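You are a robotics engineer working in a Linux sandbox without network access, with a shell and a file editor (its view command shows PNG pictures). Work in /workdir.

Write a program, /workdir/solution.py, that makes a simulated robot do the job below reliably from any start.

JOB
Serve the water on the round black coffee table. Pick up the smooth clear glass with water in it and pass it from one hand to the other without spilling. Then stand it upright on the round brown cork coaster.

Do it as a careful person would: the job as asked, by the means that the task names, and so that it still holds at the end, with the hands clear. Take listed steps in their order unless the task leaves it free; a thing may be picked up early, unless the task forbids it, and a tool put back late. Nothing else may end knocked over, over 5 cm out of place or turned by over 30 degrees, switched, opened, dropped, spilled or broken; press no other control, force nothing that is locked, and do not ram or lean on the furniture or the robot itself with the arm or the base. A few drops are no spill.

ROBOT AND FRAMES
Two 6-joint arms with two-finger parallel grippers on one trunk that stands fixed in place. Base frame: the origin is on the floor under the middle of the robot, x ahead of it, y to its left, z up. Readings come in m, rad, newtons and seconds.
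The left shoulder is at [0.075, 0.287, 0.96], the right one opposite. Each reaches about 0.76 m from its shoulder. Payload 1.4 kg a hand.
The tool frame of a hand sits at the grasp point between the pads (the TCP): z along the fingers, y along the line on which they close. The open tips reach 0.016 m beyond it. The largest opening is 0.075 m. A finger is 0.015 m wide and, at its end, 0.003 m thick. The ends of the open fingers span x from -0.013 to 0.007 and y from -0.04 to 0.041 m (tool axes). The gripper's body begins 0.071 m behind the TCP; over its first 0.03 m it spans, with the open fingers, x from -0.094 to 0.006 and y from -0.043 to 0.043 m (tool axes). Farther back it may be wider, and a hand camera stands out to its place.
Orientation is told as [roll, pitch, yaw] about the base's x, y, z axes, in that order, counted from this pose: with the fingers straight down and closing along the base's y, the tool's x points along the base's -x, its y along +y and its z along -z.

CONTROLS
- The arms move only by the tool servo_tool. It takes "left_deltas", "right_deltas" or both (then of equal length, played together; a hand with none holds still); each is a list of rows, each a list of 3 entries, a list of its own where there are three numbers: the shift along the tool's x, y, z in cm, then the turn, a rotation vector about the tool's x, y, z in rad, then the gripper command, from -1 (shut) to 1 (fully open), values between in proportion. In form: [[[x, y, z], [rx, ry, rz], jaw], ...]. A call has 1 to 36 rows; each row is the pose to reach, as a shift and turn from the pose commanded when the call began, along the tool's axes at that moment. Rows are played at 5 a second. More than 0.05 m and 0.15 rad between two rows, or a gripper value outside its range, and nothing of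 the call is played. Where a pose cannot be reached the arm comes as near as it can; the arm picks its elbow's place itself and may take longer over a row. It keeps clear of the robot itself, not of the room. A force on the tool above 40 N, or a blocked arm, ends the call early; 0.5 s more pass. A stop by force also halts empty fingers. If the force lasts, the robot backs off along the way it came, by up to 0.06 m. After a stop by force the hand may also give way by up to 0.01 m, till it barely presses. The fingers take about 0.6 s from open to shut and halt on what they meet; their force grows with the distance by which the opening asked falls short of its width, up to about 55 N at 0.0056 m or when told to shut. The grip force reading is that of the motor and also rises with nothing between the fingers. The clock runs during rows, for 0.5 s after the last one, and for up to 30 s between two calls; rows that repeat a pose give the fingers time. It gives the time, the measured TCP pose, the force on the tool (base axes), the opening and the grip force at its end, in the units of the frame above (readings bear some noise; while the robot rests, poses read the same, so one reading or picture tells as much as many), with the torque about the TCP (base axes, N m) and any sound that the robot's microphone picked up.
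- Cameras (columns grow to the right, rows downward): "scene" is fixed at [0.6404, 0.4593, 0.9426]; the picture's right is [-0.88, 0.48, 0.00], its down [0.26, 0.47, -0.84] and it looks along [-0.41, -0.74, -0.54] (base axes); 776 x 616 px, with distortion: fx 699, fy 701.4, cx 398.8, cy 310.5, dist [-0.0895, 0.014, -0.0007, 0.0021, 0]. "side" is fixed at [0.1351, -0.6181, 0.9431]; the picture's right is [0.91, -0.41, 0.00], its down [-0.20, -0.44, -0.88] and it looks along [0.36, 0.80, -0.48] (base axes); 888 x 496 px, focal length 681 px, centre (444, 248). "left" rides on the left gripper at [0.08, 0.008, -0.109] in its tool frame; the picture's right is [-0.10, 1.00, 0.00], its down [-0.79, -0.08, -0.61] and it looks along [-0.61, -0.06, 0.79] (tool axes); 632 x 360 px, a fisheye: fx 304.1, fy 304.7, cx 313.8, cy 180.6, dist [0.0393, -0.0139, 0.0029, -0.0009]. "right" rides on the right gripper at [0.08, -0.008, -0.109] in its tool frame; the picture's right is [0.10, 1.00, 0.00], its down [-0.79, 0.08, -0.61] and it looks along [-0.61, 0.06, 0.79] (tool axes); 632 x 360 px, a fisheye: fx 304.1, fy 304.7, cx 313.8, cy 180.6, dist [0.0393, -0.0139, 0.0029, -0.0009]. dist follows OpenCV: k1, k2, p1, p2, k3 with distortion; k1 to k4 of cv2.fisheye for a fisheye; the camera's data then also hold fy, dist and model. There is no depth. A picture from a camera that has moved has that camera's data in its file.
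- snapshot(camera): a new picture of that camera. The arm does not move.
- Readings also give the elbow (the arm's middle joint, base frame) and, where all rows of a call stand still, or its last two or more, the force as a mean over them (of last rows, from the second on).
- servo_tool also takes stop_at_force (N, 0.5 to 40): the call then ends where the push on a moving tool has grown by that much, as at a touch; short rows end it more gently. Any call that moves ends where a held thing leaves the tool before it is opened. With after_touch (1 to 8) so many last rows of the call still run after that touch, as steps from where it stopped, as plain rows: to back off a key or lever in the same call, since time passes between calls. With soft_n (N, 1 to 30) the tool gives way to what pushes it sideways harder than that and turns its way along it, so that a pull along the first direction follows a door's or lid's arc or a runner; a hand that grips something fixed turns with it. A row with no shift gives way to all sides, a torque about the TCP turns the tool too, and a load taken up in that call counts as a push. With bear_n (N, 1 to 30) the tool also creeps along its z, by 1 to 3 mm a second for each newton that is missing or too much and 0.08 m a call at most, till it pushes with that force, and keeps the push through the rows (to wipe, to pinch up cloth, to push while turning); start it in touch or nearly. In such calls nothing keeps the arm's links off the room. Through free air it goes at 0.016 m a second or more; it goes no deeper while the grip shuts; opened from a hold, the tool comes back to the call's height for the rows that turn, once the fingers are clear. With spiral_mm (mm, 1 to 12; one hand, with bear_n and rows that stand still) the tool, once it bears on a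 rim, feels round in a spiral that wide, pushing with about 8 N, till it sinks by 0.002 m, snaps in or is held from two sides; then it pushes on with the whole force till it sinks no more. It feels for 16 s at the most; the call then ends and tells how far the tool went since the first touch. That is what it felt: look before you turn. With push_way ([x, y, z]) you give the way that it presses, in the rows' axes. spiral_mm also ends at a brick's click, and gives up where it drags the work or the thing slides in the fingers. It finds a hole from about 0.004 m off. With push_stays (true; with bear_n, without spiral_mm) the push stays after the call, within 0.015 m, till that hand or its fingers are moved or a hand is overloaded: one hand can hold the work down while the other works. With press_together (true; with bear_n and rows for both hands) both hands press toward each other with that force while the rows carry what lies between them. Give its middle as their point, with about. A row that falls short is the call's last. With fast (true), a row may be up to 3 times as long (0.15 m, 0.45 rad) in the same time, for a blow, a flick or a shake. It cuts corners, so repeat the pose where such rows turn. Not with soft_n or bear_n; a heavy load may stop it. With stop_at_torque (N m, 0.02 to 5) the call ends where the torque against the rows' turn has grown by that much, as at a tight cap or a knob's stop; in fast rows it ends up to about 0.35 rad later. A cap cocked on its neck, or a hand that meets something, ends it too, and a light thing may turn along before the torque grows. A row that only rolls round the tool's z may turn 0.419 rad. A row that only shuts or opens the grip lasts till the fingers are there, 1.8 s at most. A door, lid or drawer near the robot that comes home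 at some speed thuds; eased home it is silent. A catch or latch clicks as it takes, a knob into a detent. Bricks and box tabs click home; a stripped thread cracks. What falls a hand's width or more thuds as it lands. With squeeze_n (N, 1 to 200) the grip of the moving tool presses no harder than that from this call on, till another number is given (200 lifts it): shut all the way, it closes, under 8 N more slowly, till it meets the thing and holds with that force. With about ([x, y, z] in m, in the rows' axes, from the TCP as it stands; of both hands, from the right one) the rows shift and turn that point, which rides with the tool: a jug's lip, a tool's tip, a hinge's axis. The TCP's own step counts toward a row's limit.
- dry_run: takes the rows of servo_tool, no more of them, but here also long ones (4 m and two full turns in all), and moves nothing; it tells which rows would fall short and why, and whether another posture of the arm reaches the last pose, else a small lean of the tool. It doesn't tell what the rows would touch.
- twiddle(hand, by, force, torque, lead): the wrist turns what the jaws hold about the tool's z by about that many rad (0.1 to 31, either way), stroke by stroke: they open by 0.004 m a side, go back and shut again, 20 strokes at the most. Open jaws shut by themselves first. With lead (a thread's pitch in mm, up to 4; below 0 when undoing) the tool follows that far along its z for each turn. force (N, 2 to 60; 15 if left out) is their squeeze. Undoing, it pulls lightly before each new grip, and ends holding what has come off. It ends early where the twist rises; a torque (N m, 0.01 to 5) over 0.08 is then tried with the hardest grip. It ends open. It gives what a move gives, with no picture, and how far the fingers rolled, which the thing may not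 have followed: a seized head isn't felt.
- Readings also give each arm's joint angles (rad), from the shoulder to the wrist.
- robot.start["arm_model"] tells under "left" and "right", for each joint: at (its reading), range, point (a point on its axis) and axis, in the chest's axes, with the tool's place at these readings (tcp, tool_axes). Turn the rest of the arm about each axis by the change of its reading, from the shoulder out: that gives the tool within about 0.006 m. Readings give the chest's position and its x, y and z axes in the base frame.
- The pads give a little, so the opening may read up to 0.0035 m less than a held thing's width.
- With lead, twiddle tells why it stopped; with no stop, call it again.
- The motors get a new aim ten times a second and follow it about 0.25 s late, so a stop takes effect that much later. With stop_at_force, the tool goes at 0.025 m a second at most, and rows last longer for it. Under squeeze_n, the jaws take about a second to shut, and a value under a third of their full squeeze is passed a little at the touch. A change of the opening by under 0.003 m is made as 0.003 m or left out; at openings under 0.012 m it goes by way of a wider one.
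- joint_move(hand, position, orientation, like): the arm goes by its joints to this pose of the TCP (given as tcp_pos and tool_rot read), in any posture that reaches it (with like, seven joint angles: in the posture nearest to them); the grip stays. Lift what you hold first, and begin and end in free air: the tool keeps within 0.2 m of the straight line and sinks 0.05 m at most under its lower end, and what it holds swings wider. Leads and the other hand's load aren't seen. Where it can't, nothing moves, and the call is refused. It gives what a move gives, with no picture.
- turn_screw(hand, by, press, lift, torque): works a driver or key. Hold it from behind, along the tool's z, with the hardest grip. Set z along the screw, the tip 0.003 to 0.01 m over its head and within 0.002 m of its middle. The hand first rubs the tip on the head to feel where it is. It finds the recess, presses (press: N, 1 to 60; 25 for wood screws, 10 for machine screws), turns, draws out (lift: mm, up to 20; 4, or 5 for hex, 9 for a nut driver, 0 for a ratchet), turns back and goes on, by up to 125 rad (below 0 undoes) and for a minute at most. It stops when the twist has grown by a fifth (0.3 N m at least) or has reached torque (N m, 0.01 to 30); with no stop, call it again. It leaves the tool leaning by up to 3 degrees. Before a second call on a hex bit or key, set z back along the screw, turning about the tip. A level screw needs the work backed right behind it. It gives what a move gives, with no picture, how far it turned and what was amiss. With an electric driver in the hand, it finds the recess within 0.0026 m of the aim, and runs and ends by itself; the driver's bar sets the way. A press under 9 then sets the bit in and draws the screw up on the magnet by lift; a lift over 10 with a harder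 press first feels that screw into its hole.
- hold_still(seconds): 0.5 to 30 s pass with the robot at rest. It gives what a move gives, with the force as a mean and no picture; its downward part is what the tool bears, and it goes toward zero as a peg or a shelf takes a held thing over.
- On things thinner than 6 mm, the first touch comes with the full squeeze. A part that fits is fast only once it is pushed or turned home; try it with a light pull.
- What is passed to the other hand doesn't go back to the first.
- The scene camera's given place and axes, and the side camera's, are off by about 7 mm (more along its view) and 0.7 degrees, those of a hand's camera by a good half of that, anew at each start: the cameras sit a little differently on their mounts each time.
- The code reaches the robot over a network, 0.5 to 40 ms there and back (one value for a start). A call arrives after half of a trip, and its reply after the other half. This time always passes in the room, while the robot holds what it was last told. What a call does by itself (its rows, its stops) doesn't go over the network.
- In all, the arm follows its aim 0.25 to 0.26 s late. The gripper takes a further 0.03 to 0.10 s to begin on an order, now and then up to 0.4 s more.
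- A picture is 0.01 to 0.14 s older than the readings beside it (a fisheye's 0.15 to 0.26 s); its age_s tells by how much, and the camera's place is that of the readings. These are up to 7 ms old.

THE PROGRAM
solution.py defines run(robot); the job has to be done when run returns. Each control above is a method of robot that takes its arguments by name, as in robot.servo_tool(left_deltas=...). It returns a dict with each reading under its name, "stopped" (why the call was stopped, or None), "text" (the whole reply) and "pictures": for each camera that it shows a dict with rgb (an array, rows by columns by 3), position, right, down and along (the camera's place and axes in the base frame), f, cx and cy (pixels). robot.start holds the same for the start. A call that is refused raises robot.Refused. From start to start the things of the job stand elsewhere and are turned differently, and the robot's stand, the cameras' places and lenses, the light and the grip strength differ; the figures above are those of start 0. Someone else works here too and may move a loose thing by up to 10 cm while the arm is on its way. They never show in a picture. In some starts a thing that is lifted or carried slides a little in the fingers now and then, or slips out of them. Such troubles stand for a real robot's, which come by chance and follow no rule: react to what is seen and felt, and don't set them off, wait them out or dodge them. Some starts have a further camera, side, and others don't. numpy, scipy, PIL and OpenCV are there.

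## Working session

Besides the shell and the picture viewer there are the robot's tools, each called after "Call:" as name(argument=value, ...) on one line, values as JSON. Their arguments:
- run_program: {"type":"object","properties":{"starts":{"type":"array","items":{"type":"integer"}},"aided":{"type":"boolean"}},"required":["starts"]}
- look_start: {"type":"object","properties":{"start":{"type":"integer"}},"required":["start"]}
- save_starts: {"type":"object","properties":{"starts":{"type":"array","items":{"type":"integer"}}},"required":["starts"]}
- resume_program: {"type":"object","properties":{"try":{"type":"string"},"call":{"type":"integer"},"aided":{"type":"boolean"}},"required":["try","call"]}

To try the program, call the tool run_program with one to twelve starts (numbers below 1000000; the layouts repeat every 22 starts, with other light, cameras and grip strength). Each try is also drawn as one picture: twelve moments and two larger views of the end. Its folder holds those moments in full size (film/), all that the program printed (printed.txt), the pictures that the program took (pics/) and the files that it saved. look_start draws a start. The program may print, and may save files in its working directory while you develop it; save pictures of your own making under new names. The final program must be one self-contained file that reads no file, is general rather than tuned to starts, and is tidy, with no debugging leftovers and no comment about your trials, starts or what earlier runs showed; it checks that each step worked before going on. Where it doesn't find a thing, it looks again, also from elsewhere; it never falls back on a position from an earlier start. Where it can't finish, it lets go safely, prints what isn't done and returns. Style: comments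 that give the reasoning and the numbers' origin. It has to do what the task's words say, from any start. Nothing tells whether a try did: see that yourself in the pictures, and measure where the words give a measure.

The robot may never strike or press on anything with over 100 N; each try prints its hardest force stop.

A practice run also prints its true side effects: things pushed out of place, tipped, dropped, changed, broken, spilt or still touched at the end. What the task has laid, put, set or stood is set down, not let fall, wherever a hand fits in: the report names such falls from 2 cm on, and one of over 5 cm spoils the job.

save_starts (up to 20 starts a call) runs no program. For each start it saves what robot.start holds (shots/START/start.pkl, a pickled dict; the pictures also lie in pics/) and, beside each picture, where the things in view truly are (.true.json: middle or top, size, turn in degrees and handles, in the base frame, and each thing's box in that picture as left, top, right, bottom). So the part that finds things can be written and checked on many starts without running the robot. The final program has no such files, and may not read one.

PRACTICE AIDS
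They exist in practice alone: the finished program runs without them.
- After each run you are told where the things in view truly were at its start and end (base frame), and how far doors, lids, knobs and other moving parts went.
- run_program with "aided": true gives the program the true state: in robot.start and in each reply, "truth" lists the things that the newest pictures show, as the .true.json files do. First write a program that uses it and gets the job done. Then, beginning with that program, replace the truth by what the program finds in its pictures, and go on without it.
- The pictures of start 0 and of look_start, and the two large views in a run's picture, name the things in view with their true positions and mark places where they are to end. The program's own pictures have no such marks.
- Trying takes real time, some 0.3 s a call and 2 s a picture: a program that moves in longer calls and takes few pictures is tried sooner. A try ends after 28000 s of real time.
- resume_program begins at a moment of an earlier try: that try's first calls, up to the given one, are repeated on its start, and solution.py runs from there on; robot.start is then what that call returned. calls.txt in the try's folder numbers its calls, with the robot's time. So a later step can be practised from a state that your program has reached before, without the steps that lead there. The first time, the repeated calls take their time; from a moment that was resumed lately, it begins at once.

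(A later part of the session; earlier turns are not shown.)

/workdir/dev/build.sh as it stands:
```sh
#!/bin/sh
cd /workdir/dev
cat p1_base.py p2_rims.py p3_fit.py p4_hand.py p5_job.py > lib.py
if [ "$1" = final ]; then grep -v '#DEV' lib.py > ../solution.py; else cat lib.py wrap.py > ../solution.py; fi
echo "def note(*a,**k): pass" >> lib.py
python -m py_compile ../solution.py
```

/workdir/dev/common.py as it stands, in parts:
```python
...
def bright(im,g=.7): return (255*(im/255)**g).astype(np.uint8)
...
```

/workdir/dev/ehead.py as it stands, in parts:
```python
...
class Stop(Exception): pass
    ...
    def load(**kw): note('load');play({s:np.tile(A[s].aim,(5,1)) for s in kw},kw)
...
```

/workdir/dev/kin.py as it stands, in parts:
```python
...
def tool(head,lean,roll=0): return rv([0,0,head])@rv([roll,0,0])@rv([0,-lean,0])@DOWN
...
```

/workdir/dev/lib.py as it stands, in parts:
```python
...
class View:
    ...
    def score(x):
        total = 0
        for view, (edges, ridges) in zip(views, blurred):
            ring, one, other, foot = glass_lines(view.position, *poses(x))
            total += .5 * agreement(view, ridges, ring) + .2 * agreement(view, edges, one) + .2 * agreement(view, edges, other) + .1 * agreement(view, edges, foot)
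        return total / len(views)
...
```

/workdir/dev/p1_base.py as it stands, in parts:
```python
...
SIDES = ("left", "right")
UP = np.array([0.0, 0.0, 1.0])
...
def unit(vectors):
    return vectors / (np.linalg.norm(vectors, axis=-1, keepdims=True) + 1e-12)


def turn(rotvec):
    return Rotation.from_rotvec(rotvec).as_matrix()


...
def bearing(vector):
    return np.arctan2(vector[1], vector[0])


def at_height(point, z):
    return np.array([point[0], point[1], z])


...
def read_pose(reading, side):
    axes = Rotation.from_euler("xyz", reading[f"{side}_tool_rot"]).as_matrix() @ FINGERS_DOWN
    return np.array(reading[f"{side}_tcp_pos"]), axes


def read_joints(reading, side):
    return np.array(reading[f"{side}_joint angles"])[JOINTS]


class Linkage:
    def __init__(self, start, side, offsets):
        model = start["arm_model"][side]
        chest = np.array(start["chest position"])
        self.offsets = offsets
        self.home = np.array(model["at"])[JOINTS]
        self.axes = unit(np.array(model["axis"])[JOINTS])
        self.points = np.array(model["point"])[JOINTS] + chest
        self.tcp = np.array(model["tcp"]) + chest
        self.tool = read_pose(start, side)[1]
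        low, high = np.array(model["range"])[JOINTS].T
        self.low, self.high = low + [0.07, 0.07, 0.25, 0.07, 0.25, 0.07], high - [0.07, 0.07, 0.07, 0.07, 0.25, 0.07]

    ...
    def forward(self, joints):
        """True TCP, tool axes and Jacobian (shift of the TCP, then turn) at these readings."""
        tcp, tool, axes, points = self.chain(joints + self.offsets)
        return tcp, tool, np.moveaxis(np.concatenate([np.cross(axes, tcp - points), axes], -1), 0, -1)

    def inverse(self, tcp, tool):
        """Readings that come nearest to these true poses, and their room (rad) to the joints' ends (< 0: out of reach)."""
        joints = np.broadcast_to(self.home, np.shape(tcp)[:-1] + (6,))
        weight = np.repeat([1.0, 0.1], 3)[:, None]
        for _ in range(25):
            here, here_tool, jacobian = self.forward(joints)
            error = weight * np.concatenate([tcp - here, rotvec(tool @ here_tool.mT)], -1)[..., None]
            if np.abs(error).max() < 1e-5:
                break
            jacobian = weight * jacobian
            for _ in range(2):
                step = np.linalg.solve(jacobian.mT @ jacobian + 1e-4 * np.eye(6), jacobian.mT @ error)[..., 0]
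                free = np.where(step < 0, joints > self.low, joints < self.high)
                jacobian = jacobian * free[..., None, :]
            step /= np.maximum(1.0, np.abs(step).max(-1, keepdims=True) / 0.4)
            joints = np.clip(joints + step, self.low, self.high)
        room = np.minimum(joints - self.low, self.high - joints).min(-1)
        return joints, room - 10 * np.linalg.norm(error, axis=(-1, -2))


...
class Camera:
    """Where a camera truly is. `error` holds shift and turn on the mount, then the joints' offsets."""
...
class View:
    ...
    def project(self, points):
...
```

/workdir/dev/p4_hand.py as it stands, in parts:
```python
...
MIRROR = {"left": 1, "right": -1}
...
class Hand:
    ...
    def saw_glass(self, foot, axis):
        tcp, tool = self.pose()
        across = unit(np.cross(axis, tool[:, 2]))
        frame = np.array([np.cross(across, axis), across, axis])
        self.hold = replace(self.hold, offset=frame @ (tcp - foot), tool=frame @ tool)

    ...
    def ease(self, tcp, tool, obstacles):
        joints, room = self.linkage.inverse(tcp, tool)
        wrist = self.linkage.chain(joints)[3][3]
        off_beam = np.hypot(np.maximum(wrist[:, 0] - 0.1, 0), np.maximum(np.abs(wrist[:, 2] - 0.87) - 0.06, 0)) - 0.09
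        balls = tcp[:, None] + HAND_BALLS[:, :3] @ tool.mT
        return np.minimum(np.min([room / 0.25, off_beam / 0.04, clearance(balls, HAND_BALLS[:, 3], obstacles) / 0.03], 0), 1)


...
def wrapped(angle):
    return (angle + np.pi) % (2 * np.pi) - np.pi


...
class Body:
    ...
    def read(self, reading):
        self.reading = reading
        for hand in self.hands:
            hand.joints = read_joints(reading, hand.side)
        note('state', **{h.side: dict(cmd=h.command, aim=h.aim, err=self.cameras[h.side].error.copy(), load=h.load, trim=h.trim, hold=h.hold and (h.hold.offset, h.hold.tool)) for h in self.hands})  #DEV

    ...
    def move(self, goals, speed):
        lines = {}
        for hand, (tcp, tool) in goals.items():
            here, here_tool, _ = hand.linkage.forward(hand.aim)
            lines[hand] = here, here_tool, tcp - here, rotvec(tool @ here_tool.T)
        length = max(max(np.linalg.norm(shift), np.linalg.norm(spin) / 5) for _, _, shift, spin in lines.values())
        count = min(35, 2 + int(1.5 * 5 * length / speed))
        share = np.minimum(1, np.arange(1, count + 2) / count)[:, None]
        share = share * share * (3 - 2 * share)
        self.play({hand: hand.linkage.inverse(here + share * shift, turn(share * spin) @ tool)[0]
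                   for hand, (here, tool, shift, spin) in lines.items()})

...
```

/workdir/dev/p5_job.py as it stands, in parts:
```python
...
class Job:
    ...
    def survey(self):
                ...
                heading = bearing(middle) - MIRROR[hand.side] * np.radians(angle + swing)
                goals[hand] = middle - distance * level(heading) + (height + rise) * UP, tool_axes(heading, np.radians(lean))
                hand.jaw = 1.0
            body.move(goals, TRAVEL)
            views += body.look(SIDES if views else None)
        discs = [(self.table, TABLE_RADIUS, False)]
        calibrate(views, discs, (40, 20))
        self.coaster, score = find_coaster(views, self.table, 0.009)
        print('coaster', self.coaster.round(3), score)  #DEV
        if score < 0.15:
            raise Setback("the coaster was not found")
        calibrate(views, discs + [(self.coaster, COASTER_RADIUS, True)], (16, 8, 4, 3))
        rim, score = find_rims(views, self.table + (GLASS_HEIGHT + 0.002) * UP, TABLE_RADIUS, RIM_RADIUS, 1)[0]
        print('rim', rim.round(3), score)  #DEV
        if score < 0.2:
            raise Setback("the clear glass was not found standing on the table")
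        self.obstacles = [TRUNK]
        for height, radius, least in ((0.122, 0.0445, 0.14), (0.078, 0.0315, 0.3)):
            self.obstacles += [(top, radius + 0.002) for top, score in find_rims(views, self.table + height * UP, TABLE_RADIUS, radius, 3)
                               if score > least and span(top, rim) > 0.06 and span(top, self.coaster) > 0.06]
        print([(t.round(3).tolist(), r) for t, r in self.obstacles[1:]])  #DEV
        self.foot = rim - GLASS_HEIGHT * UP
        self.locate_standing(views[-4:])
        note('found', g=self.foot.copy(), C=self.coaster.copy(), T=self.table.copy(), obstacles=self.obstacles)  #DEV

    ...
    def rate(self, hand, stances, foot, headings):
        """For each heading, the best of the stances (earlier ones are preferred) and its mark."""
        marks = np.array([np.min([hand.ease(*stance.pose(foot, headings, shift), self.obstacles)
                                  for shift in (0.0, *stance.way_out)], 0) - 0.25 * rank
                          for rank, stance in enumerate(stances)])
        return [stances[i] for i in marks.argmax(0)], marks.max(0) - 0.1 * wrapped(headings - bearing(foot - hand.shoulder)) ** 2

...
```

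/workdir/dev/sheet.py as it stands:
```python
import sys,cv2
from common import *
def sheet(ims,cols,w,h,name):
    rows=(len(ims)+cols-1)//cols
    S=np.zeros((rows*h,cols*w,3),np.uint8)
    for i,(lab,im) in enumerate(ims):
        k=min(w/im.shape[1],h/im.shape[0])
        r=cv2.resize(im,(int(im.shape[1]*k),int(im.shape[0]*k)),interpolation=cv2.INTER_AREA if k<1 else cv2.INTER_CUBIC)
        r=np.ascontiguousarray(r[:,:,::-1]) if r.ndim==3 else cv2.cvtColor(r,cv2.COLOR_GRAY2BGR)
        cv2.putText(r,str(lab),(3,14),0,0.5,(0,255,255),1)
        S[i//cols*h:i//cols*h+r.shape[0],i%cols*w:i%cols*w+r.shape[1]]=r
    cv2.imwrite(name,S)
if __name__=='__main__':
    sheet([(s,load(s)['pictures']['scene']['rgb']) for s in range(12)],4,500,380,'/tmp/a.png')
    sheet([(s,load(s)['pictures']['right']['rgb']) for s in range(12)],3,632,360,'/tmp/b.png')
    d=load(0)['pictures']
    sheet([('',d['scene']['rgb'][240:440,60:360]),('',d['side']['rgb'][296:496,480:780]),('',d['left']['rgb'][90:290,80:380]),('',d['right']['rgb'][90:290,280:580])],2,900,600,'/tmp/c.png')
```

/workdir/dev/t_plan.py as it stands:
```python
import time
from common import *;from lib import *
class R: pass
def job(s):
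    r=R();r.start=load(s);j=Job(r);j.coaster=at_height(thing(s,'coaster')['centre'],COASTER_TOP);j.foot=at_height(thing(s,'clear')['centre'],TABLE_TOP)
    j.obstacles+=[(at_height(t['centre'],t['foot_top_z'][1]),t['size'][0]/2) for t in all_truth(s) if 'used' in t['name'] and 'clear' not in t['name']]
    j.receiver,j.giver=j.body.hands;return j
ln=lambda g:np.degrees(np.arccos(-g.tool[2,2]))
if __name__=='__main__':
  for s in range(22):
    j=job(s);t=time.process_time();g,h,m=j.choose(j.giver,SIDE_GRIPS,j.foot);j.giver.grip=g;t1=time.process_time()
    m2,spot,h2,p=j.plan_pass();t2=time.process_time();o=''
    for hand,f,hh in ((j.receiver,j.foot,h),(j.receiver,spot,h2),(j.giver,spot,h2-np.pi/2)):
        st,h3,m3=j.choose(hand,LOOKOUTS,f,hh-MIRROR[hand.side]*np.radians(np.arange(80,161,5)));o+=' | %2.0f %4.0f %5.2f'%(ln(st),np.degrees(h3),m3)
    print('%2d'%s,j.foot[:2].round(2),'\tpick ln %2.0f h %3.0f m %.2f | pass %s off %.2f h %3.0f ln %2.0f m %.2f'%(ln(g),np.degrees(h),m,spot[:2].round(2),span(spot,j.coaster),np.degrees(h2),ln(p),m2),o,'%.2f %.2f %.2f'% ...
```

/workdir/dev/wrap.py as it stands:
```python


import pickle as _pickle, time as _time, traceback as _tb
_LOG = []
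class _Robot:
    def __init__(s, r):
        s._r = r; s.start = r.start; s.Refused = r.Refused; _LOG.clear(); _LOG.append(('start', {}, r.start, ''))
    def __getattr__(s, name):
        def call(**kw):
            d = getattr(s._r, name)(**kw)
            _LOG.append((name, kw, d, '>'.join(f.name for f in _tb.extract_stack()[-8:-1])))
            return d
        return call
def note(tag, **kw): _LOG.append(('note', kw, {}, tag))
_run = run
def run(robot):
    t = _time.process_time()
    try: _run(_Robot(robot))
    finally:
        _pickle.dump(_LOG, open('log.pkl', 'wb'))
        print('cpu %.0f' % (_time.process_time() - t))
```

```bash
cd /workdir/dev; python - <<'E'
import re
def sub(f,*pairs):
    s=open(f).read()
    for a,b in pairs:
        assert a in s,a
        s=s.replace(a,b)
    open(f,'w').write(s)
open('edit.py','w').write('''def sub(f,*pairs):
    s=open(f).read()
    for a,b in pairs:
        assert a in s,a
        s=s.replace(a,b)
    open(f,'w').write(s)
''')
sub('p1_base.py',("low + [0.07, 0.07, 0.25, 0.07, 0.25, 0.07], high - [0.07, 0.07, 0.07, 0.07, 0.25, 0.07]","low + [0.04, 0.04, 0.3, 0.04, 0.2, 0.04], high - [0.04, 0.04, 0.04, 0.04, 0.2, 0.04]"),
("def inverse(self, tcp, tool):","def inverse(self, tcp, tool, near):"),("np.broadcast_to(self.home,","np.broadcast_to(near,"))
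sub('p4_hand.py',("self.linkage.inverse(tcp, tool)","self.linkage.inverse(tcp, tool, self.linkage.home)"),("turn(share * spin) @ tool)[0]","turn(share * spin) @ tool, hand.aim)[0]"),("room / 0.25","room / 0.12"))
sub('p5_job.py',("wrapped(headings - bearing(foot - hand.shoulder))","wrapped(headings - bearing(foot - hand.shoulder) + 0.25 * MIRROR[hand.side])"),("- 0.25 * rank","- 0.6 * (rank > 0) - 0.1 * rank"))
E
./build.sh; python t_plan.py | cut -c1-125
```

```text
 0 [ 0.47 -0.22] 	pick ln 70 h  50 m 0.98 | pass [ 0.47 -0.02] off 0.00 h  85 ln 25 m 0.93  | 30  -65  1.00 | 30  -55  1.00 |
 1 [ 0.46 -0.02] 	pick ln 70 h  70 m 0.99 | pass [0.56 0.06] off 0.00 h  55 ln 25 m 0.87  | 30  -55  1.00 | 30  -40  1.00 | 3
 2 [ 0.39 -0.11] 	pick ln 70 h  75 m 0.97 | pass [0.37 0.03] off 0.00 h  85 ln 25 m 0.92  | 30  -65  1.00 | 30  -65  1.00 | 3
 3 [ 0.48 -0.13] 	pick ln 70 h  60 m 0.98 | pass [0.44 0.06] off 0.00 h  70 ln 25 m 0.98  | 30  -60  1.00 | 30  -50  1.00 | 3
 4 [ 0.52 -0.09] 	pick ln 70 h  55 m 0.99 | pass [ 0.41 -0.02] off 0.00 h  75 ln 25 m 0.95  | 30  -55  1.00 | 30  -60  1.00 |
 5 [ 0.53 -0.16] 	pick ln 70 h -15 m 0.93 | pass [ 0.4  -0.07] off 0.00 h  75 ln 25 m 0.93  | 30  -95  0.96 | 30  -60  1.00 |
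 6 [ 0.46 -0.2 ] 	pick ln 70 h  55 m 0.98 | pass [ 0.49 -0.01] off 0.00 h  60 ln 25 m 0.99  | 30  -65  1.00 | 30  -50  1.00 |
 7 [ 0.56 -0.15] 	pick ln 70 h  45 m 0.99 | pass [0.49 0.04] off 0.00 h  60 ln 25 m 0.99  | 30  -55  1.00 | 30  -45  1.00 | 3
 8 [ 0.44 -0.12] 	pick ln 70 h  65 m 0.98 | pass [0.5  0.05] off 0.00 h  15 ln 25 m 0.96  | 30  -60  1.00 | 30  -65  0.99 | 3
 9 [ 0.47 -0.09] 	pick ln 70 h  65 m 0.98 | pass [0.53 0.03] off 0.00 h  55 ln 25 m 1.00  | 30  -60  1.00 | 30  -45  1.00 | 3
10 [ 0.38 -0.01] 	pick ln 70 h  80 m 0.98 | pass [0.47 0.08] off 0.00 h  95 ln 25 m 0.88  | 30  -65  1.00 | 30  -40  1.00 | 3
11 [ 0.5  -0.03] 	pick ln 70 h  60 m 0.99 | pass [0.43 0.07] off 0.00 h  70 ln 25 m 0.98  | 30  -50  1.00 | 30  -50  1.00 | 3
12 [ 0.57 -0.06] 	pick ln 70 h  45 m 0.59 | pass [0.46 0.04] off 0.00 h -15 ln 25 m 0.85  | 30  -50  1.00 | 30  -95  0.93 | 3
13 [0.4  0.12] 	pick ln 70 h  75 m 0.90 | pass [0.37 0.24] off 0.00 h  70 ln 25 m 1.00  | 30  -60  0.99 | 30  -60  0.96 | 30 
14 [ 0.58 -0.  ] 	pick ln 70 h  30 m 0.13 | pass [0.42 0.05] off 0.00 h  75 ln 25 m 0.96  | 30  -50  1.00 | 30  -55  1.00 | 3
15 [ 0.49 -0.23] 	pick ln 70 h  45 m 0.99 | pass [0.42 0.04] off 0.00 h  75 ln 25 m 0.96  | 30  -65  1.00 | 30  -55  1.00 | 3
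16 [ 0.62 -0.09] 	pick ln 70 h  20 m 0.16 | pass [0.5  0.07] off 0.00 h  55 ln 25 m 1.00  | 30  -60  1.00 | 30  -40  1.00 | 3
17 [ 0.38 -0.04] 	pick ln 70 h  80 m 0.98 | pass [0.5  0.03] off 0.00 h  15 ln 25 m 0.96  | 30  -65  1.00 | 30  -65  0.99 | 3
18 [ 0.3  -0.09] 	pick ln 70 h  90 m 0.95 | pass [ 0.39 -0.02] off 0.00 h  80 ln 25 m 0.93  | 20  -70  0.08 | 30  -60  1.00 |
19 [ 0.54 -0.03] 	pick ln 70 h  50 m 0.74 | pass [0.5  0.08] off 0.09 h  50 ln 25 m 0.50  | 30  -50  1.00 | 30  -40  1.00 | 3
20 [ 0.52 -0.06] 	pick ln 70 h   0 m 0.95 | pass [0.55 0.08] off 0.00 h  50 ln 25 m 1.00  | 30  -80  0.98 | 30  -40  1.00 | 3
21 [ 0.49 -0.17] 	pick ln 70 h  55 m 0.98 | pass [0.45 0.04] off 0.00 h  70 ln 25 m 0.98  | 30  -60  1.00 | 30  -50  1.00 | 3
```

Call:
run_program(starts=[0,6,109], aided=true)

```text
start 0: the program ran to its end; ended at 138 s after 128 calls; force stops 0; side effects: none; picture: runs/012_start0/film.png
truly, at the start (base frame, m): used clear glass middle [0.474, -0.224, 0.484], turned -46.0 degrees; coaster middle [0.468, -0.021, 0.428], turned 9.0 degrees; used paper cup middle [0.547, 0.083, 0.464], turned 10.0 degrees; used amber glass middle [0.591, -0.182, 0.486], turned 45.0 degrees; used smoked glass middle [0.681, 0.042, 0.486], turned 45.0 degrees; used paper cup middle [0.678, -0.06, 0.464], turned 165.0 degrees; round coffee table middle [0.546, -0.051, 0.212], turned 45.0 degrees
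truly, at the end (base frame, m): used clear glass middle [0.472, -0.023, 0.49], turned -21.0 degrees; coaster middle [0.468, -0.021, 0.428], turned 9.0 degrees; used paper cup middle [0.547, 0.083, 0.464], turned 10.0 degrees; used amber glass middle [0.591, -0.182, 0.486], turned 45.0 degrees; used smoked glass middle [0.681, 0.042, 0.486], turned 45.0 degrees; used paper cup middle [0.678, -0.06, 0.464], turned 165.0 degrees; round coffee table middle [0.546, -0.051, 0.212], turned 45.0 degrees
coaster [ 0.47  -0.023  0.431] 0.83709586
rim [ 0.471 -0.226  0.545] 0.32539508
[([0.591, -0.185, 0.547], 0.0465), ([0.687, 0.037, 0.547], 0.0465), ([0.68, -0.065, 0.503], 0.0335), ([0.551, 0.08, 0.503], 0.0335)]
standing [ 0.9 -0.5 -2.7] [-0.4  0.5] 0.61
pick right 50.0 0.98 70.0
standing [ 2.8 -4.4 -1.2] [ 0.6 -0.2] 0.42
standing [-0.2 -0.5 -2.2] [-0.1  1.4] 0.41
watch right [-5.4  0.4 -2.2] [ 1.7 -0.3 -0.6] 0.39 gap 44 coaster [-3. -3. -0.] 0.31
pass 0.93 [ 0.471 -0.024  0.431] 85.0 25.0
watch right [-9.6  3.  -4.2] [ 0.6 -0.9 -0.2] 0.42 gap 45 coaster [-3. -3. -0.] 0.29
watch right [-5.2  3.3 -1.1] [ 1.5 -1.7 -0.5] 0.49 gap 38 coaster [-3. -0. -0.] 0.33
watch right [-3.6  2.5  0.3] [ 0.9 -0.7 -0.3] 0.48 gap 42 coaster [-3. -3. -0.] 0.41
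watch right [-1.9  1.2  1.4] [-0.8 -1.2  0.3] 0.49 gap 43 coaster [-3. -0. -0.] 0.33
watch right [-6.8  2.9 -4.1] [-0.4 -1.6  0.1] 0.4 gap 48 coaster [-3. -3. -0.] 0.26
watch left [ 9.9 -1.3  1.6] [  6.5  -0.5 -13.8] 0.32 gap 51 coaster [-3. -3. -0.] 0.42
watch left [10.  -0.5  2.1] [  6.7  -1.2 -14. ] 0.36 gap 42 coaster [-3. -3. -0.] 0.42
sunk [ 3.8 -0.7  4.1]
coaster [ 0.472 -0.023  0.431] 0.59229374
rim [ 0.476 -0.029  0.545] 0.36501592
[([0.593, -0.185, 0.547], 0.0465), ([0.687, 0.037, 0.547], 0.0465), ([0.683, -0.065, 0.503], 0.0335), ([0.552, 0.08, 0.503], 0.0335)]
standing [-0.   4.   3.8] [-0.1 -0. ] 0.7
Done: the glass was passed from hand to hand and stands on the coaster.
cpu 22

start 6: the program ran to its end; ended at 130 s after 122 calls; force stops 0; side effects: none; picture: runs/012_start6/film.png
truly, at the start (base frame, m): used clear glass middle [0.46, -0.198, 0.484], turned 93.0 degrees; coaster middle [0.488, -0.007, 0.428], turned 45.0 degrees; used paper cup middle [0.611, 0.033, 0.464], turned 10.0 degrees; used amber glass middle [0.655, -0.232, 0.486], turned 45.0 degrees; used smoked glass middle [0.746, -0.008, 0.486], turned 45.0 degrees
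truly, at the end (base frame, m): used clear glass middle [0.488, -0.005, 0.49], turned 98.0 degrees; coaster middle [0.488, -0.008, 0.428], turned 45.0 degrees; used paper cup middle [0.611, 0.033, 0.464], turned 10.0 degrees; used amber glass middle [0.655, -0.232, 0.486], turned 45.0 degrees; used smoked glass middle [0.746, -0.008, 0.486], turned 45.0 degrees; used paper cup middle [0.743, -0.11, 0.464], turned 165.0 degrees; round coffee table middle [0.61, -0.101, 0.212], turned 45.0 degrees
coaster [ 0.488 -0.005  0.431] 0.82323855
rim [ 0.451 -0.194  0.545] 0.37025306
[([0.647, -0.23, 0.547], 0.0465), ([0.739, -0.005, 0.547], 0.0465), ([0.605, 0.035, 0.503], 0.0335), ([0.736, -0.109, 0.503], 0.0335)]
standing [ 1.3 -1.9 -3.6] [-0.4 -0.1] 0.58
pick right 55.0 0.98 70.0
standing [-0.4  1.1 -0.8] [-0.3  0.3] 0.52
standing [ 0.8 -2.4  1.8] [ 0.5 -2. ] 0.53
watch right [-3.2  2.  -3.1] [ 0.2  0.5 -0.1] 0.48 gap 44 coaster [-0. -1. -0.] 0.42
pass 0.98 [ 0.482 -0.005  0.431] 65.0 25.0
watch right [-2.6  1.9 -2.5] [ 0.7  1.8 -0.3] 0.43 gap 44 coaster [-0. -1. -0.] 0.39
watch right [-0.4  1.7  0.4] [-0.5  0.4  0.2] 0.41 gap 41 coaster [-0. -1. -0.] 0.33
watch right [-1.   2.8  0.1] [ 1.3 -0.3 -0.5] 0.4 gap 45 coaster [-0. -1. -0.] 0.37
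watch right [-1.4  2.9 -3.1] [ 0.4  0.1 -0.2] 0.38 gap 48 coaster [-0. -1. -0.] 0.28
watch left [5.3 1.2 2.2] [  5.3   1.2 -11.6] 0.52 gap 48 coaster [-0. -1. -0.] 0.43
watch left [2.9 0.7 1.8] [  4.8   2.5 -11. ] 0.46 gap 42 coaster [-0. -4. -0.] 0.46
sunk [ 0.6 -1.5  1.9]
coaster [ 0.492 -0.006  0.431] 0.46747488
rim [ 0.487 -0.008  0.545] 0.33428198
[([0.655, -0.231, 0.547], 0.0465), ([0.745, -0.006, 0.547], 0.0465), ([0.61, 0.034, 0.503], 0.0335), ([0.742, -0.108, 0.503], 0.0335)]
standing [-0.3  3.9  3.4] [-0.7  0.2] 0.51
Done: the glass was passed from hand to hand and stands on the coaster.
cpu 20

start 109: the program ran to its end; ended at 131 s after 128 calls; force stops 0; side effects: none; picture: runs/012_start109/film.png
truly, at the start (base frame, m): used clear glass middle [0.494, -0.167, 0.484], turned -47.0 degrees; coaster middle [0.449, 0.036, 0.428], turned -4.0 degrees; used paper cup middle [0.608, 0.074, 0.464], turned 10.0 degrees; used amber glass middle [0.651, -0.192, 0.486], turned 45.0 degrees; used smoked glass middle [0.742, 0.032, 0.486], turned 45.0 degrees; used paper cup middle [0.739, -0.07, 0.464], turned 165.0 degrees
truly, at the end (base frame, m): used clear glass middle [0.45, 0.036, 0.49], turned -26.0 degrees; coaster middle [0.449, 0.036, 0.428], turned -4.0 degrees; used paper cup middle [0.608, 0.074, 0.464], turned 10.0 degrees; used amber glass middle [0.651, -0.192, 0.486], turned 45.0 degrees; used smoked glass middle [0.742, 0.032, 0.486], turned 45.0 degrees; used paper cup middle [0.739, -0.07, 0.464], turned 165.0 degrees; round coffee table middle [0.607, -0.061, 0.212], turned 45.0 degrees
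coaster [0.45  0.033 0.431] 0.74616414
rim [ 0.495 -0.167  0.545] 0.39229706
[([0.654, -0.189, 0.547], 0.0465), ([0.739, 0.036, 0.547], 0.0465), ([0.741, -0.068, 0.503], 0.0335), ([0.607, 0.075, 0.503], 0.0335)]
standing [ 1.1  0.3 -2.5] [0.1 0.5] 0.6
pick right 50.0 0.99 70.0
standing [-1.5 -0.4  2.5] [0.8 0.8] 0.39
standing [-0.1 -0.1  2.1] [0.7 0.8] 0.41
watch right [-0.8 -3.9  0.9] [-0.1 -1.4  0. ] 0.43 gap 40 coaster [ 3. -0. -0.] 0.23
pass 0.98 [0.449 0.037 0.431] 65.0 25.0
watch right [-3.6 -3.7 -0.1] [ 0.2 -1.  -0.1] 0.44 gap 41 coaster [ 3. -3. -0.] 0.32
watch right [-3.  -3.7  1.9] [ 0.3 -0.5 -0.1] 0.43 gap 39 coaster [ 3. -0. -0.] 0.35
watch right [-1.6 -3.9  3.1] [ 1.  -1.2 -0.3] 0.36 gap 38 coaster [ 0.  3. -0.] 0.31
watch right [-2.  -4.6  3.3] [ 0.4 -0.9 -0.1] 0.36 gap 42 coaster [ 3. -0. -0.] 0.29
watch right [-2.5 -4.3  3.1] [ 0.7 -0.4 -0.3] 0.28 gap 43 coaster [ 3. -0. -0.] 0.2
watch left [ 7.2  0.8 -1.3] [  5.6  -0.2 -12. ] 0.35 gap 45 coaster [ 0. -3. -0.] 0.4
watch left [ 5.6  1.1 -0.8] [  5.3  -0.6 -11.3] 0.32 gap 40 coaster [ 0. -3. -0.] 0.4
sunk [ 0.4 -1.3  0.3]
coaster [0.452 0.031 0.431] 0.52322805
rim [0.45  0.035 0.545] 0.30116302
[([0.653, -0.192, 0.547], 0.0465), ([0.743, 0.032, 0.547], 0.0465), ([0.608, 0.074, 0.503], 0.0335), ([0.741, -0.069, 0.503], 0.0335)]
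standing [0.5 3.3 4.1] [-0.4  1.3] 0.57
Done: the glass was passed from hand to hand and stands on the coaster.
cpu 21
```

View /workdir/runs/012_start0/film.png

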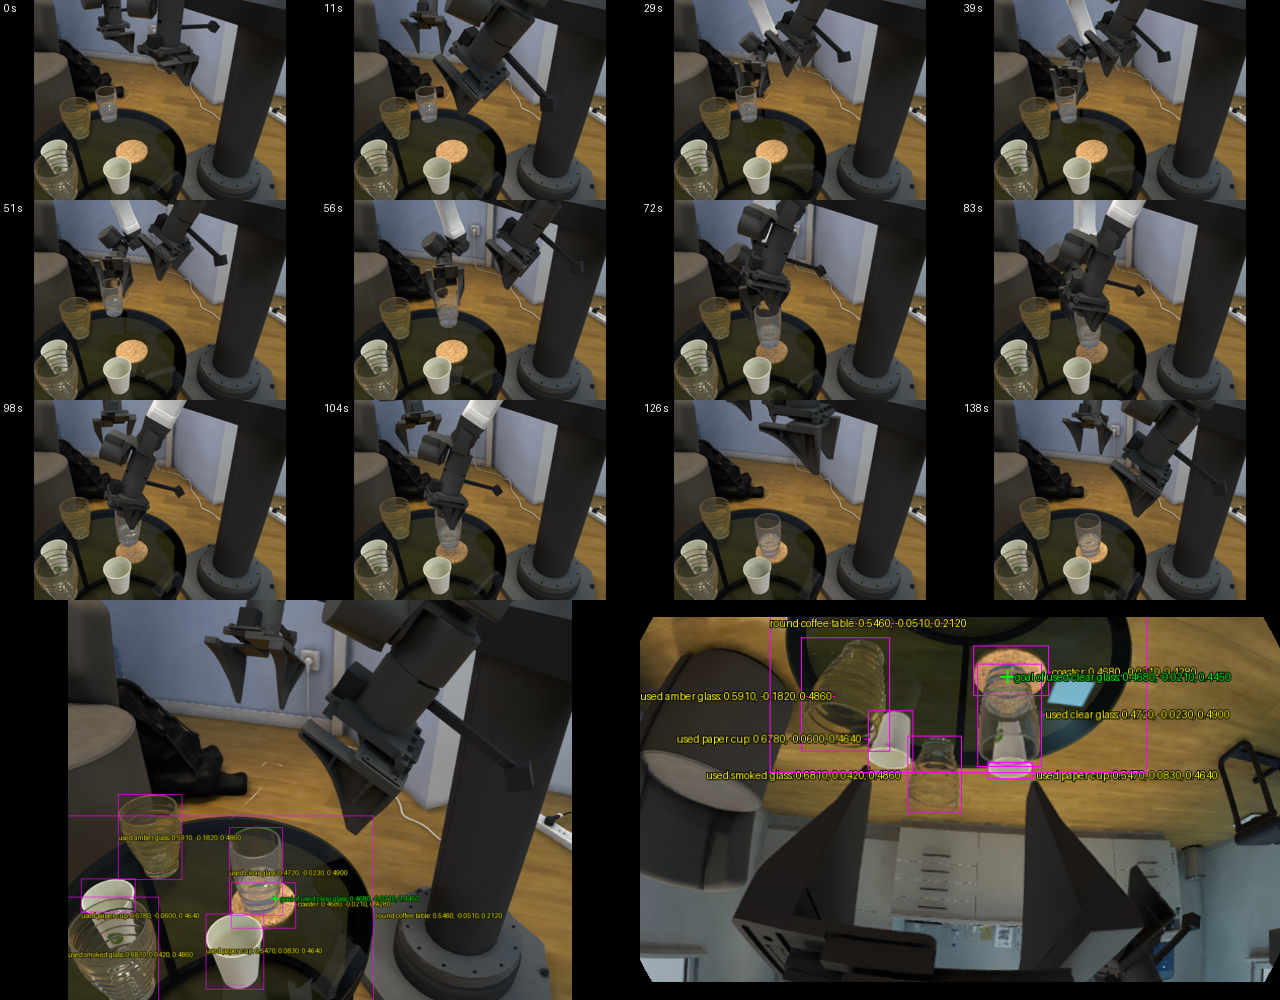

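```bash
cd /workdir/dev
cat > an5.py <<'E'
import sys
from sheet import *;from lib import *
np.set_printoptions(formatter={'float':'{:4.0f}'.format},linewidth=220)
def logof(r): return pickle.load(open(f'/workdir/runs/{r}/log.pkl','rb'))
def tr(d,n='clear'): return ([x for x in d.get('truth',[]) if n in x['name']]+[None])[0]
if __name__=='__main__':
    r=sys.argv[1];lo,hi=(map(int,sys.argv[2:4])) if len(sys.argv)>2 else (0,9999)
    L=logof(r);off=None;n=0
    for m,kw,d,t in L:
        if m not in('note','start'): n+=1
        if m in('servo_tool','hold_still'): last=d;tag='>'.join(x for x in t.split('>') if x not in('play','stay','run','attempt','<module>','main'))
        if m=='note' and t=='found': off=at_height(kw['C']-(tr(last,'coaster') or dict(centre=kw['C']))['centre'],0)
        if m=='note' and t=='state' and off is not None and 'survey' not in tag and lo<=n<=hi:
            g=tr(last) or dict(centre=np.zeros(3),tilt=-1);out='%3d %5.1f %22s'%(n,last['clock'],tag[-22:])
            for s in ('right','left'):
                K=Linkage(L[0][2],s,kw[s]['err'][6:]);p,R,_=K.forward(read_joints(last,s));h=bearing(R[:,1])-np.pi/2;rel=1000*(g['centre']+off-p)@turn(h*UP)
                if np.linalg.norm(rel)<130 or kw[s]['hold']: out+=' |%s %s ln %4.1f rl %4.1f w %4.1f e %s'%(s[0],rel,np.degrees(np.arccos(-R[2,2])),np.degrees(R[2,1]),1000*last[s+'_gripper_width'],1000*(p-K.forward(kw[s]['aim'])[0])@turn(h*UP))
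            print(out,'t',g['tilt'],'gap %.0f'%(1000*g['centre'][2]-484),last['stopped'] or '')
E
cat > shows3.py <<'E'
from an5 import *
r=sys.argv[1];L=logof(r);n=0;ims=[];lo,hi=map(int,sys.argv[2:4]);st=L[0][2];cams={c:Camera(st,c) for c in st['pictures']}
for m,kw,d,t in L:
    if m not in('note','start'): n+=1
    if m in('servo_tool','hold_still'): last=d
    if m=='note' and t=='state': S=kw
    if m=='snapshot' and lo<=n<=hi:
        c=kw['camera'];im=bright(d['pictures'][c]['rgb'],.6)
        if c not in SIDES:
            p=min((read_pose(last,s)[0] for s in SIDES),key=lambda p:p[2]);u=project(d['pictures'][c],p+.02*UP).astype(int)+400
            im=np.pad(im,((400,400),(400,400),(0,0)))[u[1]-150:u[1]+150,u[0]-200:u[0]+200]
        else: im=im[:,76:556]
        if im.size: ims.append((f'{n} {c}',im))
k=1 if len(ims)>8 else 1.0
sheet(ims,len(cams),480,360,'/tmp/a.png')
E
python an5.py 012_start0; python shows3.py 012_start0 73 99
```

```text
 19  23.0  <module>>pick_up>move t 0 gap 0 
 20  24.0 ><module>>pick_up>look t 0 gap 0 
 25  29.4  <module>>pick_up>move |r [  55    1  -20] ln 70.0 rl -0.2 w 75.1 e [  -0    0    1] t 0 gap 0 
 26  30.4         pick_up>settle |r [  56    1  -18] ln 70.0 rl  0.4 w 75.1 e [  -1    1   -1] t 0 gap 0 
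 27  31.3         pick_up>settle |r [  57   -0  -18] ln 69.7 rl  0.1 w 75.1 e [  -2    2   -1] t 0 gap 0 
 28  32.3 ><module>>pick_up>look |r [  57   -0  -18] ln 69.7 rl  0.1 w 75.1 e [  -2    2   -1] t 0 gap 0 
 33  34.9  <module>>pick_up>move |r [  57    1  -18] ln 69.9 rl  0.1 w 75.1 e [  -1    1   -1] t 0 gap 0 
 34  38.7  pick_up>close_on>move |r [  16   -2  -17] ln 70.0 rl  0.7 w 75.1 e [  -1    4   -2] t 0 gap 0 
 35  40.0 ck_up>close_on>set_jaw |r [  16   -3  -17] ln 70.1 rl  0.6 w 72.2 e [  -0    5   -2] t 0 gap 0 
 36  41.5   pick_up>shift_weight |r [  17   -2  -18] ln 70.3 rl  0.5 w 72.2 e [  -0    4   -1] t 0 gap 0 
 37  43.5  <module>>pick_up>move |r [  15   -1  -18] ln 69.6 rl  0.9 w 72.2 e [  -1    3   -3] t 1 gap 38 
 38  44.4         pick_up>settle |r [  17   -0  -18] ln 70.1 rl -0.5 w 72.2 e [   0   -1    0] t 1 gap 41 
 39  45.4         pick_up>settle |r [  17   -1  -18] ln 70.3 rl  0.1 w 72.2 e [   1   -2    2] t 1 gap 43 
 40  46.4 le>>pick_up>watch>look |r [  17   -1  -18] ln 70.3 rl  0.1 w 72.2 e [   1   -2    2] t 1 gap 43 
 45  49.9   pass_over>carry>move |r [  15   -2  -17] ln 70.7 rl  1.2 w 72.2 e [   0   -2    3] t 1 gap 42 
 46  50.9 _over>carry>watch>look |r [  15   -2  -17] ln 70.7 rl  1.2 w 72.2 e [   0   -2    3] t 1 gap 42 
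 51  55.3   pass_over>carry>move |r [  13   -4  -18] ln 71.2 rl -0.0 w 72.2 e [   1   -3    1] t 1 gap 38 
 52  56.4 _over>carry>watch>look |r [  13   -4  -18] ln 71.2 rl -0.0 w 72.2 e [   1   -3    1] t 1 gap 38 
 57  60.0   pass_over>carry>move |r [  12   -3  -18] ln 72.1 rl  0.6 w 72.2 e [   1   -3    3] t 2 gap 43 
 58  61.1 _over>carry>watch>look |r [  12   -3  -18] ln 72.1 rl  0.6 w 72.2 e [   1   -3    3] t 2 gap 43 
 63  64.8   pass_over>carry>move |r [   9   -3  -20] ln 71.3 rl -0.0 w 72.2 e [   2   -4    4] t 1 gap 44 
 64  65.8 _over>carry>watch>look |r [   9   -3  -20] ln 71.3 rl -0.0 w 72.2 e [   2   -4    4] t 1 gap 44 
 69  70.3 module>>pass_over>move |r [  10   -3  -19] ln 71.3 rl  0.1 w 72.2 e [   2   -4    4] t 1 gap 44 
 70  72.5 module>>pass_over>move |r [  10   -3  -19] ln 71.2 rl  0.2 w 72.2 e [   2   -3    3] |l [   5  -30  -96] ln 25.0 rl  0.3 w 33.9 e [  -2    1    0] t 1 gap 44 
 71  73.4       pass_over>settle |r [  10   -3  -19] ln 71.2 rl  0.2 w 72.2 e [   2   -3    3] |l [   2  -29  -95] ln 24.9 rl -0.0 w 33.9 e [   0   -0   -1] t 1 gap 44 
 72  74.4       pass_over>settle |r [  10   -3  -19] ln 71.3 rl  0.2 w 72.2 e [   2   -3    3] |l [   2  -30  -95] ln 25.0 rl -0.1 w 33.9 e [   1    1   -1] t 1 gap 44 
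 73  75.4 >>pass_over>watch>look |r [  10   -3  -19] ln 71.3 rl  0.2 w 72.2 e [   2   -3    3] |l [   2  -30  -95] ln 25.0 rl -0.1 w 33.9 e [   1    1   -1] t 1 gap 44 
 78  78.2 module>>pass_over>move |r [  10   -3  -19] ln 71.3 rl  0.2 w 71.9 e [   2   -3    3] |l [   3  -35  -96] ln 24.6 rl -0.1 w 33.9 e [  -1    0   -5] t 1 gap 44 
 79  83.0 ass_over>close_on>move |r [  10   -4  -19] ln 71.3 rl  0.2 w 71.9 e [   2   -3    3] |l [   1  -35  -42] ln 24.9 rl -0.3 w 33.9 e [   1    0    1] t 1 gap 44 
 80  84.5 _over>close_on>set_jaw |r [   7   -4  -19] ln 71.7 rl -0.2 w 71.9 e [   4   -4    5] |l [   1  -37  -39] ln 25.3 rl  0.1 w  6.7 e [   2    1    0] t 6 gap 46 
 81  85.6 module>>pass_over>look |r [   7   -4  -19] ln 71.7 rl -0.2 w 71.9 e [   4   -4    5] |l [   1  -37  -39] ln 25.3 rl  0.1 w  6.7 e [   2    1    0] t 6 gap 46 
 86  87.4 pass_over>shift_weight |r [   7   -4  -18] ln 71.4 rl -0.0 w 71.9 e [   4   -4    4] |l [   1  -37  -39] ln 25.2 rl -0.0 w  6.7 e [   2    1   -0] t 6 gap 45 
 87  88.7 s_over>release>set_jaw |r [   8   -4  -18] ln 71.4 rl  0.1 w 75.1 e [   3   -3    3] |l [   1  -36  -39] ln 25.1 rl -0.1 w  6.7 e [   2    1   -1] t 6 gap 45 
 88  92.5 pass_over>release>move |r [  53   -3  -14] ln 70.8 rl  0.4 w 75.1 e [   1   -2   -0] |l [  -0  -37  -39] ln 24.9 rl -0.5 w  6.7 e [   1   -1   -1] t 7 gap 45 
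 89  95.0 pass_over>release>move |l [   1  -37  -39] ln 24.9 rl -0.5 w  6.7 e [   1   -1   -1] t 7 gap 45 
 90  97.8 module>>pass_over>move |l [  -0  -37  -40] ln 25.0 rl -0.5 w  6.7 e [   2   -1   -0] t 7 gap 45 
 91  98.8 >>pass_over>watch>look |l [  -0  -37  -40] ln 25.0 rl -0.5 w  6.7 e [   2   -1   -0] t 7 gap 45 
 96 102.5       serve>carry>move |l [  -0  -32  -43] ln 25.4 rl  5.6 w  6.4 e [   2   -1    2] t 1 gap 37 
 97 103.6 serve>carry>watch>look |l [  -0  -32  -43] ln 25.4 rl  5.6 w  6.4 e [   2   -1    2] t 1 gap 37 
102 107.4    serve>set_down>move |l [   1  -31  -43] ln 26.1 rl  6.6 w  6.4 e [   1    0    2] t 2 gap 16 
103 108.7    serve>set_down>move |l [  -1  -32  -44] ln 26.0 rl  6.5 w  6.4 e [  -0    0   -1] t 1 gap 12 
104 109.7  serve>set_down>settle |l [  -0  -29  -45] ln 26.1 rl  7.0 w  6.4 e [  -2    1   -1] t 2 gap 11 
105 110.6  serve>set_down>settle |l [  -2  -33  -45] ln 26.1 rl  6.5 w  6.4 e [   3   -1    2] t 1 gap 14 
106 112.3    serve>set_down>move |l [  -1  -33  -42] ln 26.4 rl  6.5 w  6.4 e [   3   -1    4] t 2 gap 7 
107 113.9 >set_down>shift_weight |l [  -1  -34  -42] ln 26.0 rl  6.6 w  6.4 e [   4   -0    4] t 2 gap 7 
108 115.4 t_down>release>set_jaw |l [   1  -33  -42] ln 26.4 rl  6.3 w 33.6 e [   3   -1    3] t 0 gap 6 
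109 120.0 >set_down>release>move |l [   5  -36  -97] ln 25.8 rl  6.8 w 33.6 e [  -1    2   -2] t 0 gap 6 
110 121.5 >set_down>release>move t 0 gap 6 
```

View /tmp/a.png

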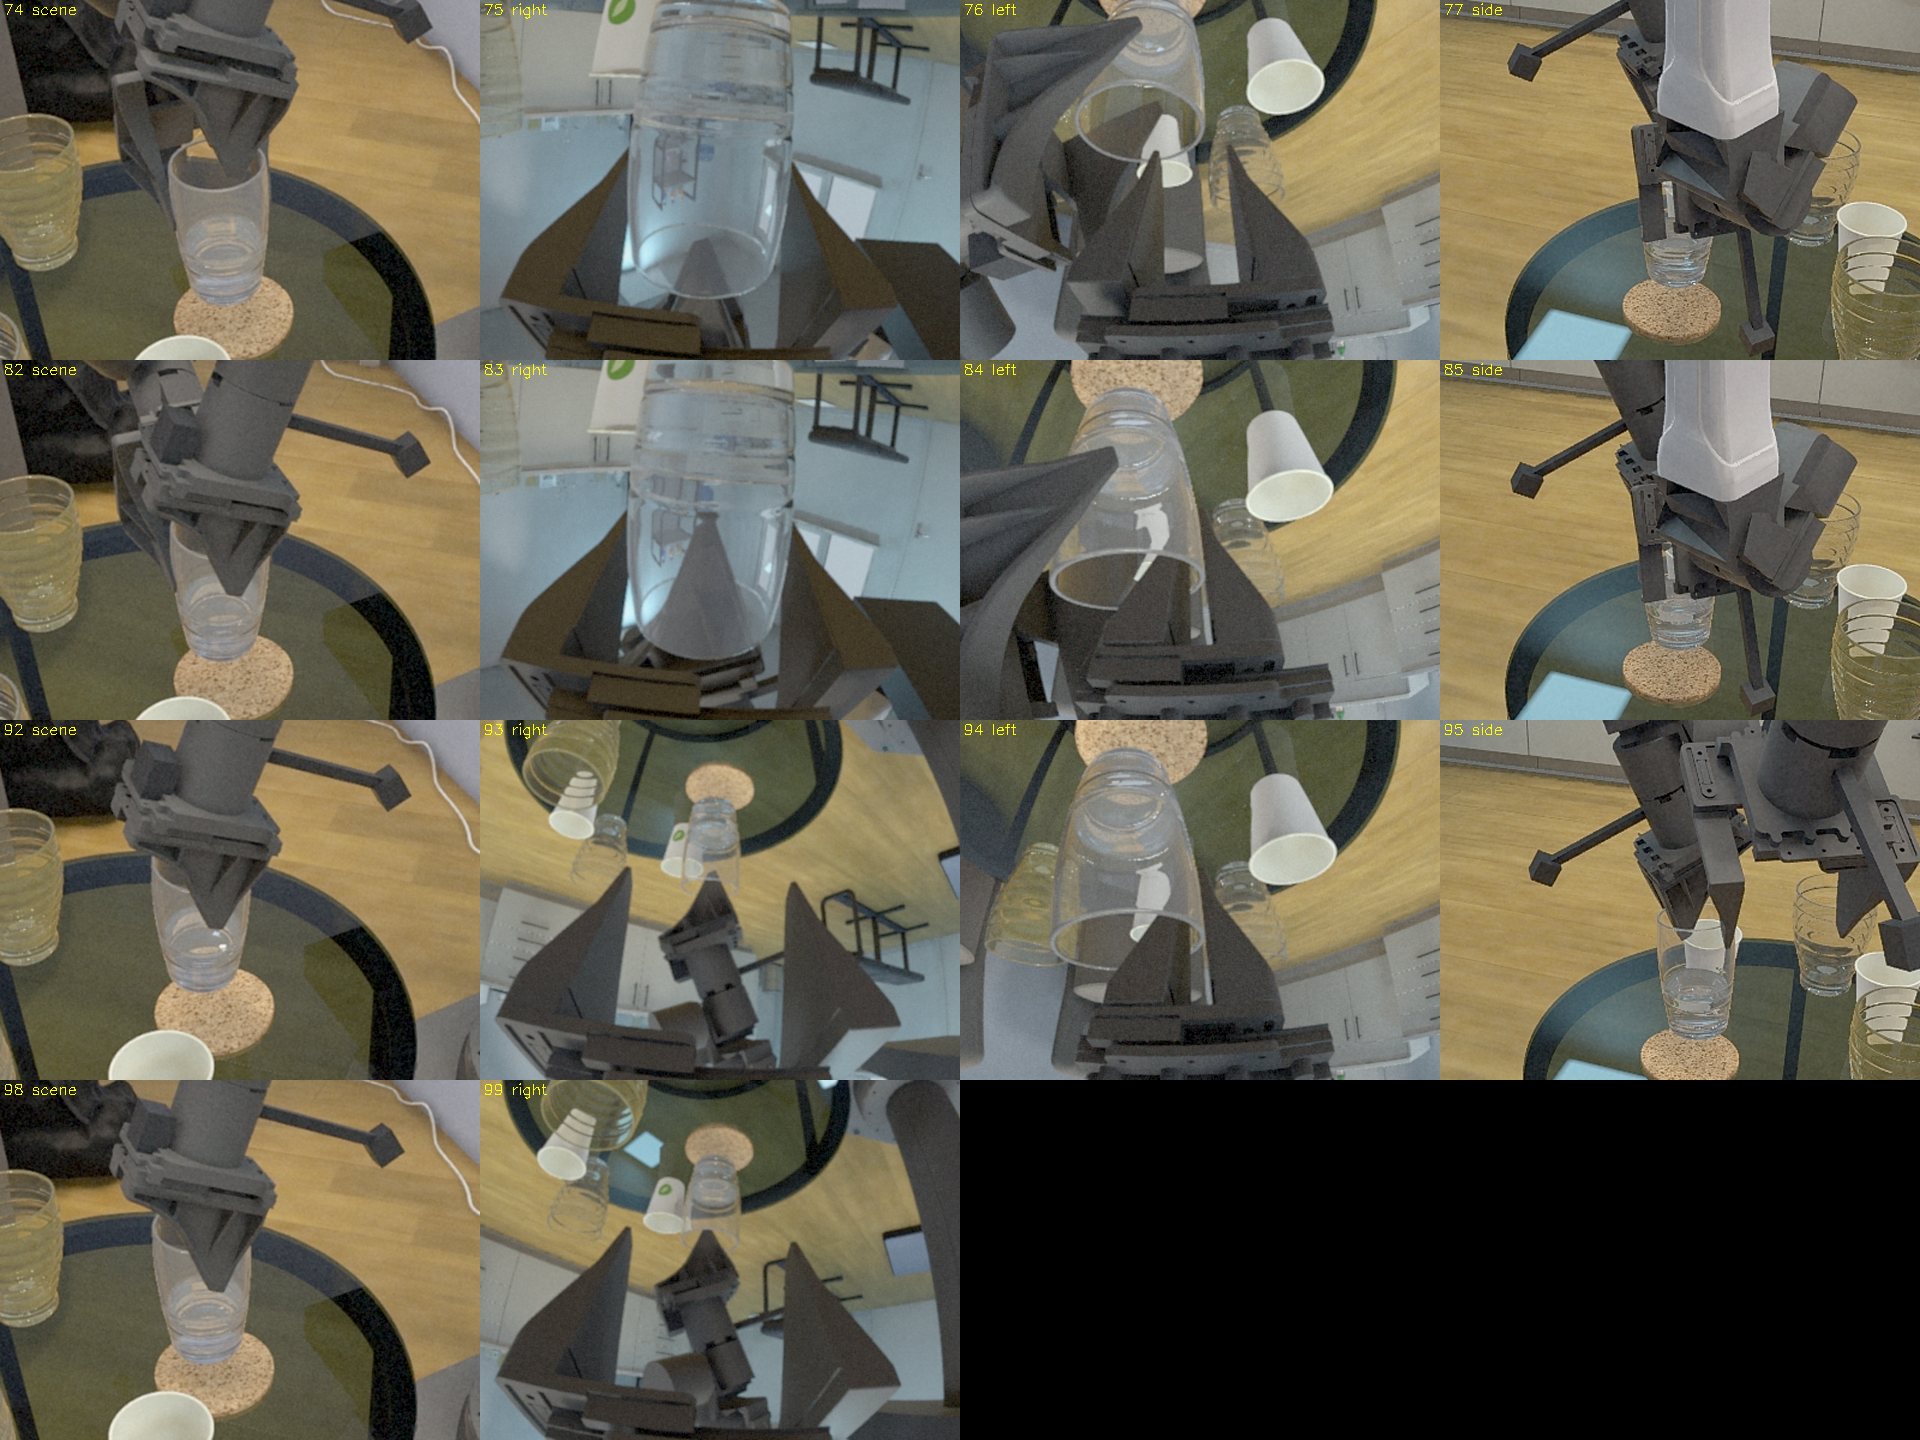

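```bash
cd /workdir/dev; python - <<'E'
from edit import *
sub('p4_hand.py',("""        across = unit(np.cross(axis, tool[:, 2]))
        frame = np.array([np.cross(across, axis), across, axis])
""","""        ahead = unit(np.cross(tool[:, 1], axis))
        frame = np.array([ahead, np.cross(axis, ahead), axis])
"""))
sub('p5_job.py',("        print('coaster', self.coaster.round(3), score)  #DEV\n","        print('coaster', self.coaster.round(3), score.round(2), end=' ')  #DEV\n"),
("print('rim', rim.round(3), score)","print('rim', rim.round(3), score.round(2), end=' ')"),
("print([(t.round(3).tolist(), r) for t, r in self.obstacles[1:]])","print('obstacles', len(self.obstacles) - 1)"))
E
./build.sh
python - <<'E'
s=open('/workdir/dev/wrap.py').read()
s=s.replace("_run = run\n","""import builtins as _b, io as _io
def dbg(*a, **k):
    f = _io.StringIO(); _b.print(*a, **k, file=f); _LOG.append(('note', {'text': f.getvalue()}, {}, 'print'))
def print(*a, **k):
    dbg(*a, **k); _b.print(sum(x[0] != 'note' for x in _LOG) - 1, *a, **k)
_run = run
""")
open('/workdir/dev/wrap.py','w').write(s)
import re
s=open('/workdir/dev/p5_job.py').read()
s=re.sub(r'print\((.*#DEV)',r'dbg(\1',s);open('/workdir/dev/p5_job.py','w').write(s)
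s=open('/workdir/dev/an5.py').read()
s=s.replace("        if m=='note' and t=='found'","        if m=='note' and t=='print' and lo<=n<=hi: print('      ##',kw['text'].strip())\n        if m=='note' and t=='found'")
open('/workdir/dev/an5.py','w').write(s)
E
cat > pr.py <<'E'
from an5 import *
for r in sys.argv[1:]:
    print('==',r);n=0
    for m,kw,d,t in logof(r):
        if m not in('note','start'): n+=1
        if t=='print': print(n,kw['text'],end='')
E
./build.sh
```

```text
(no output)
```

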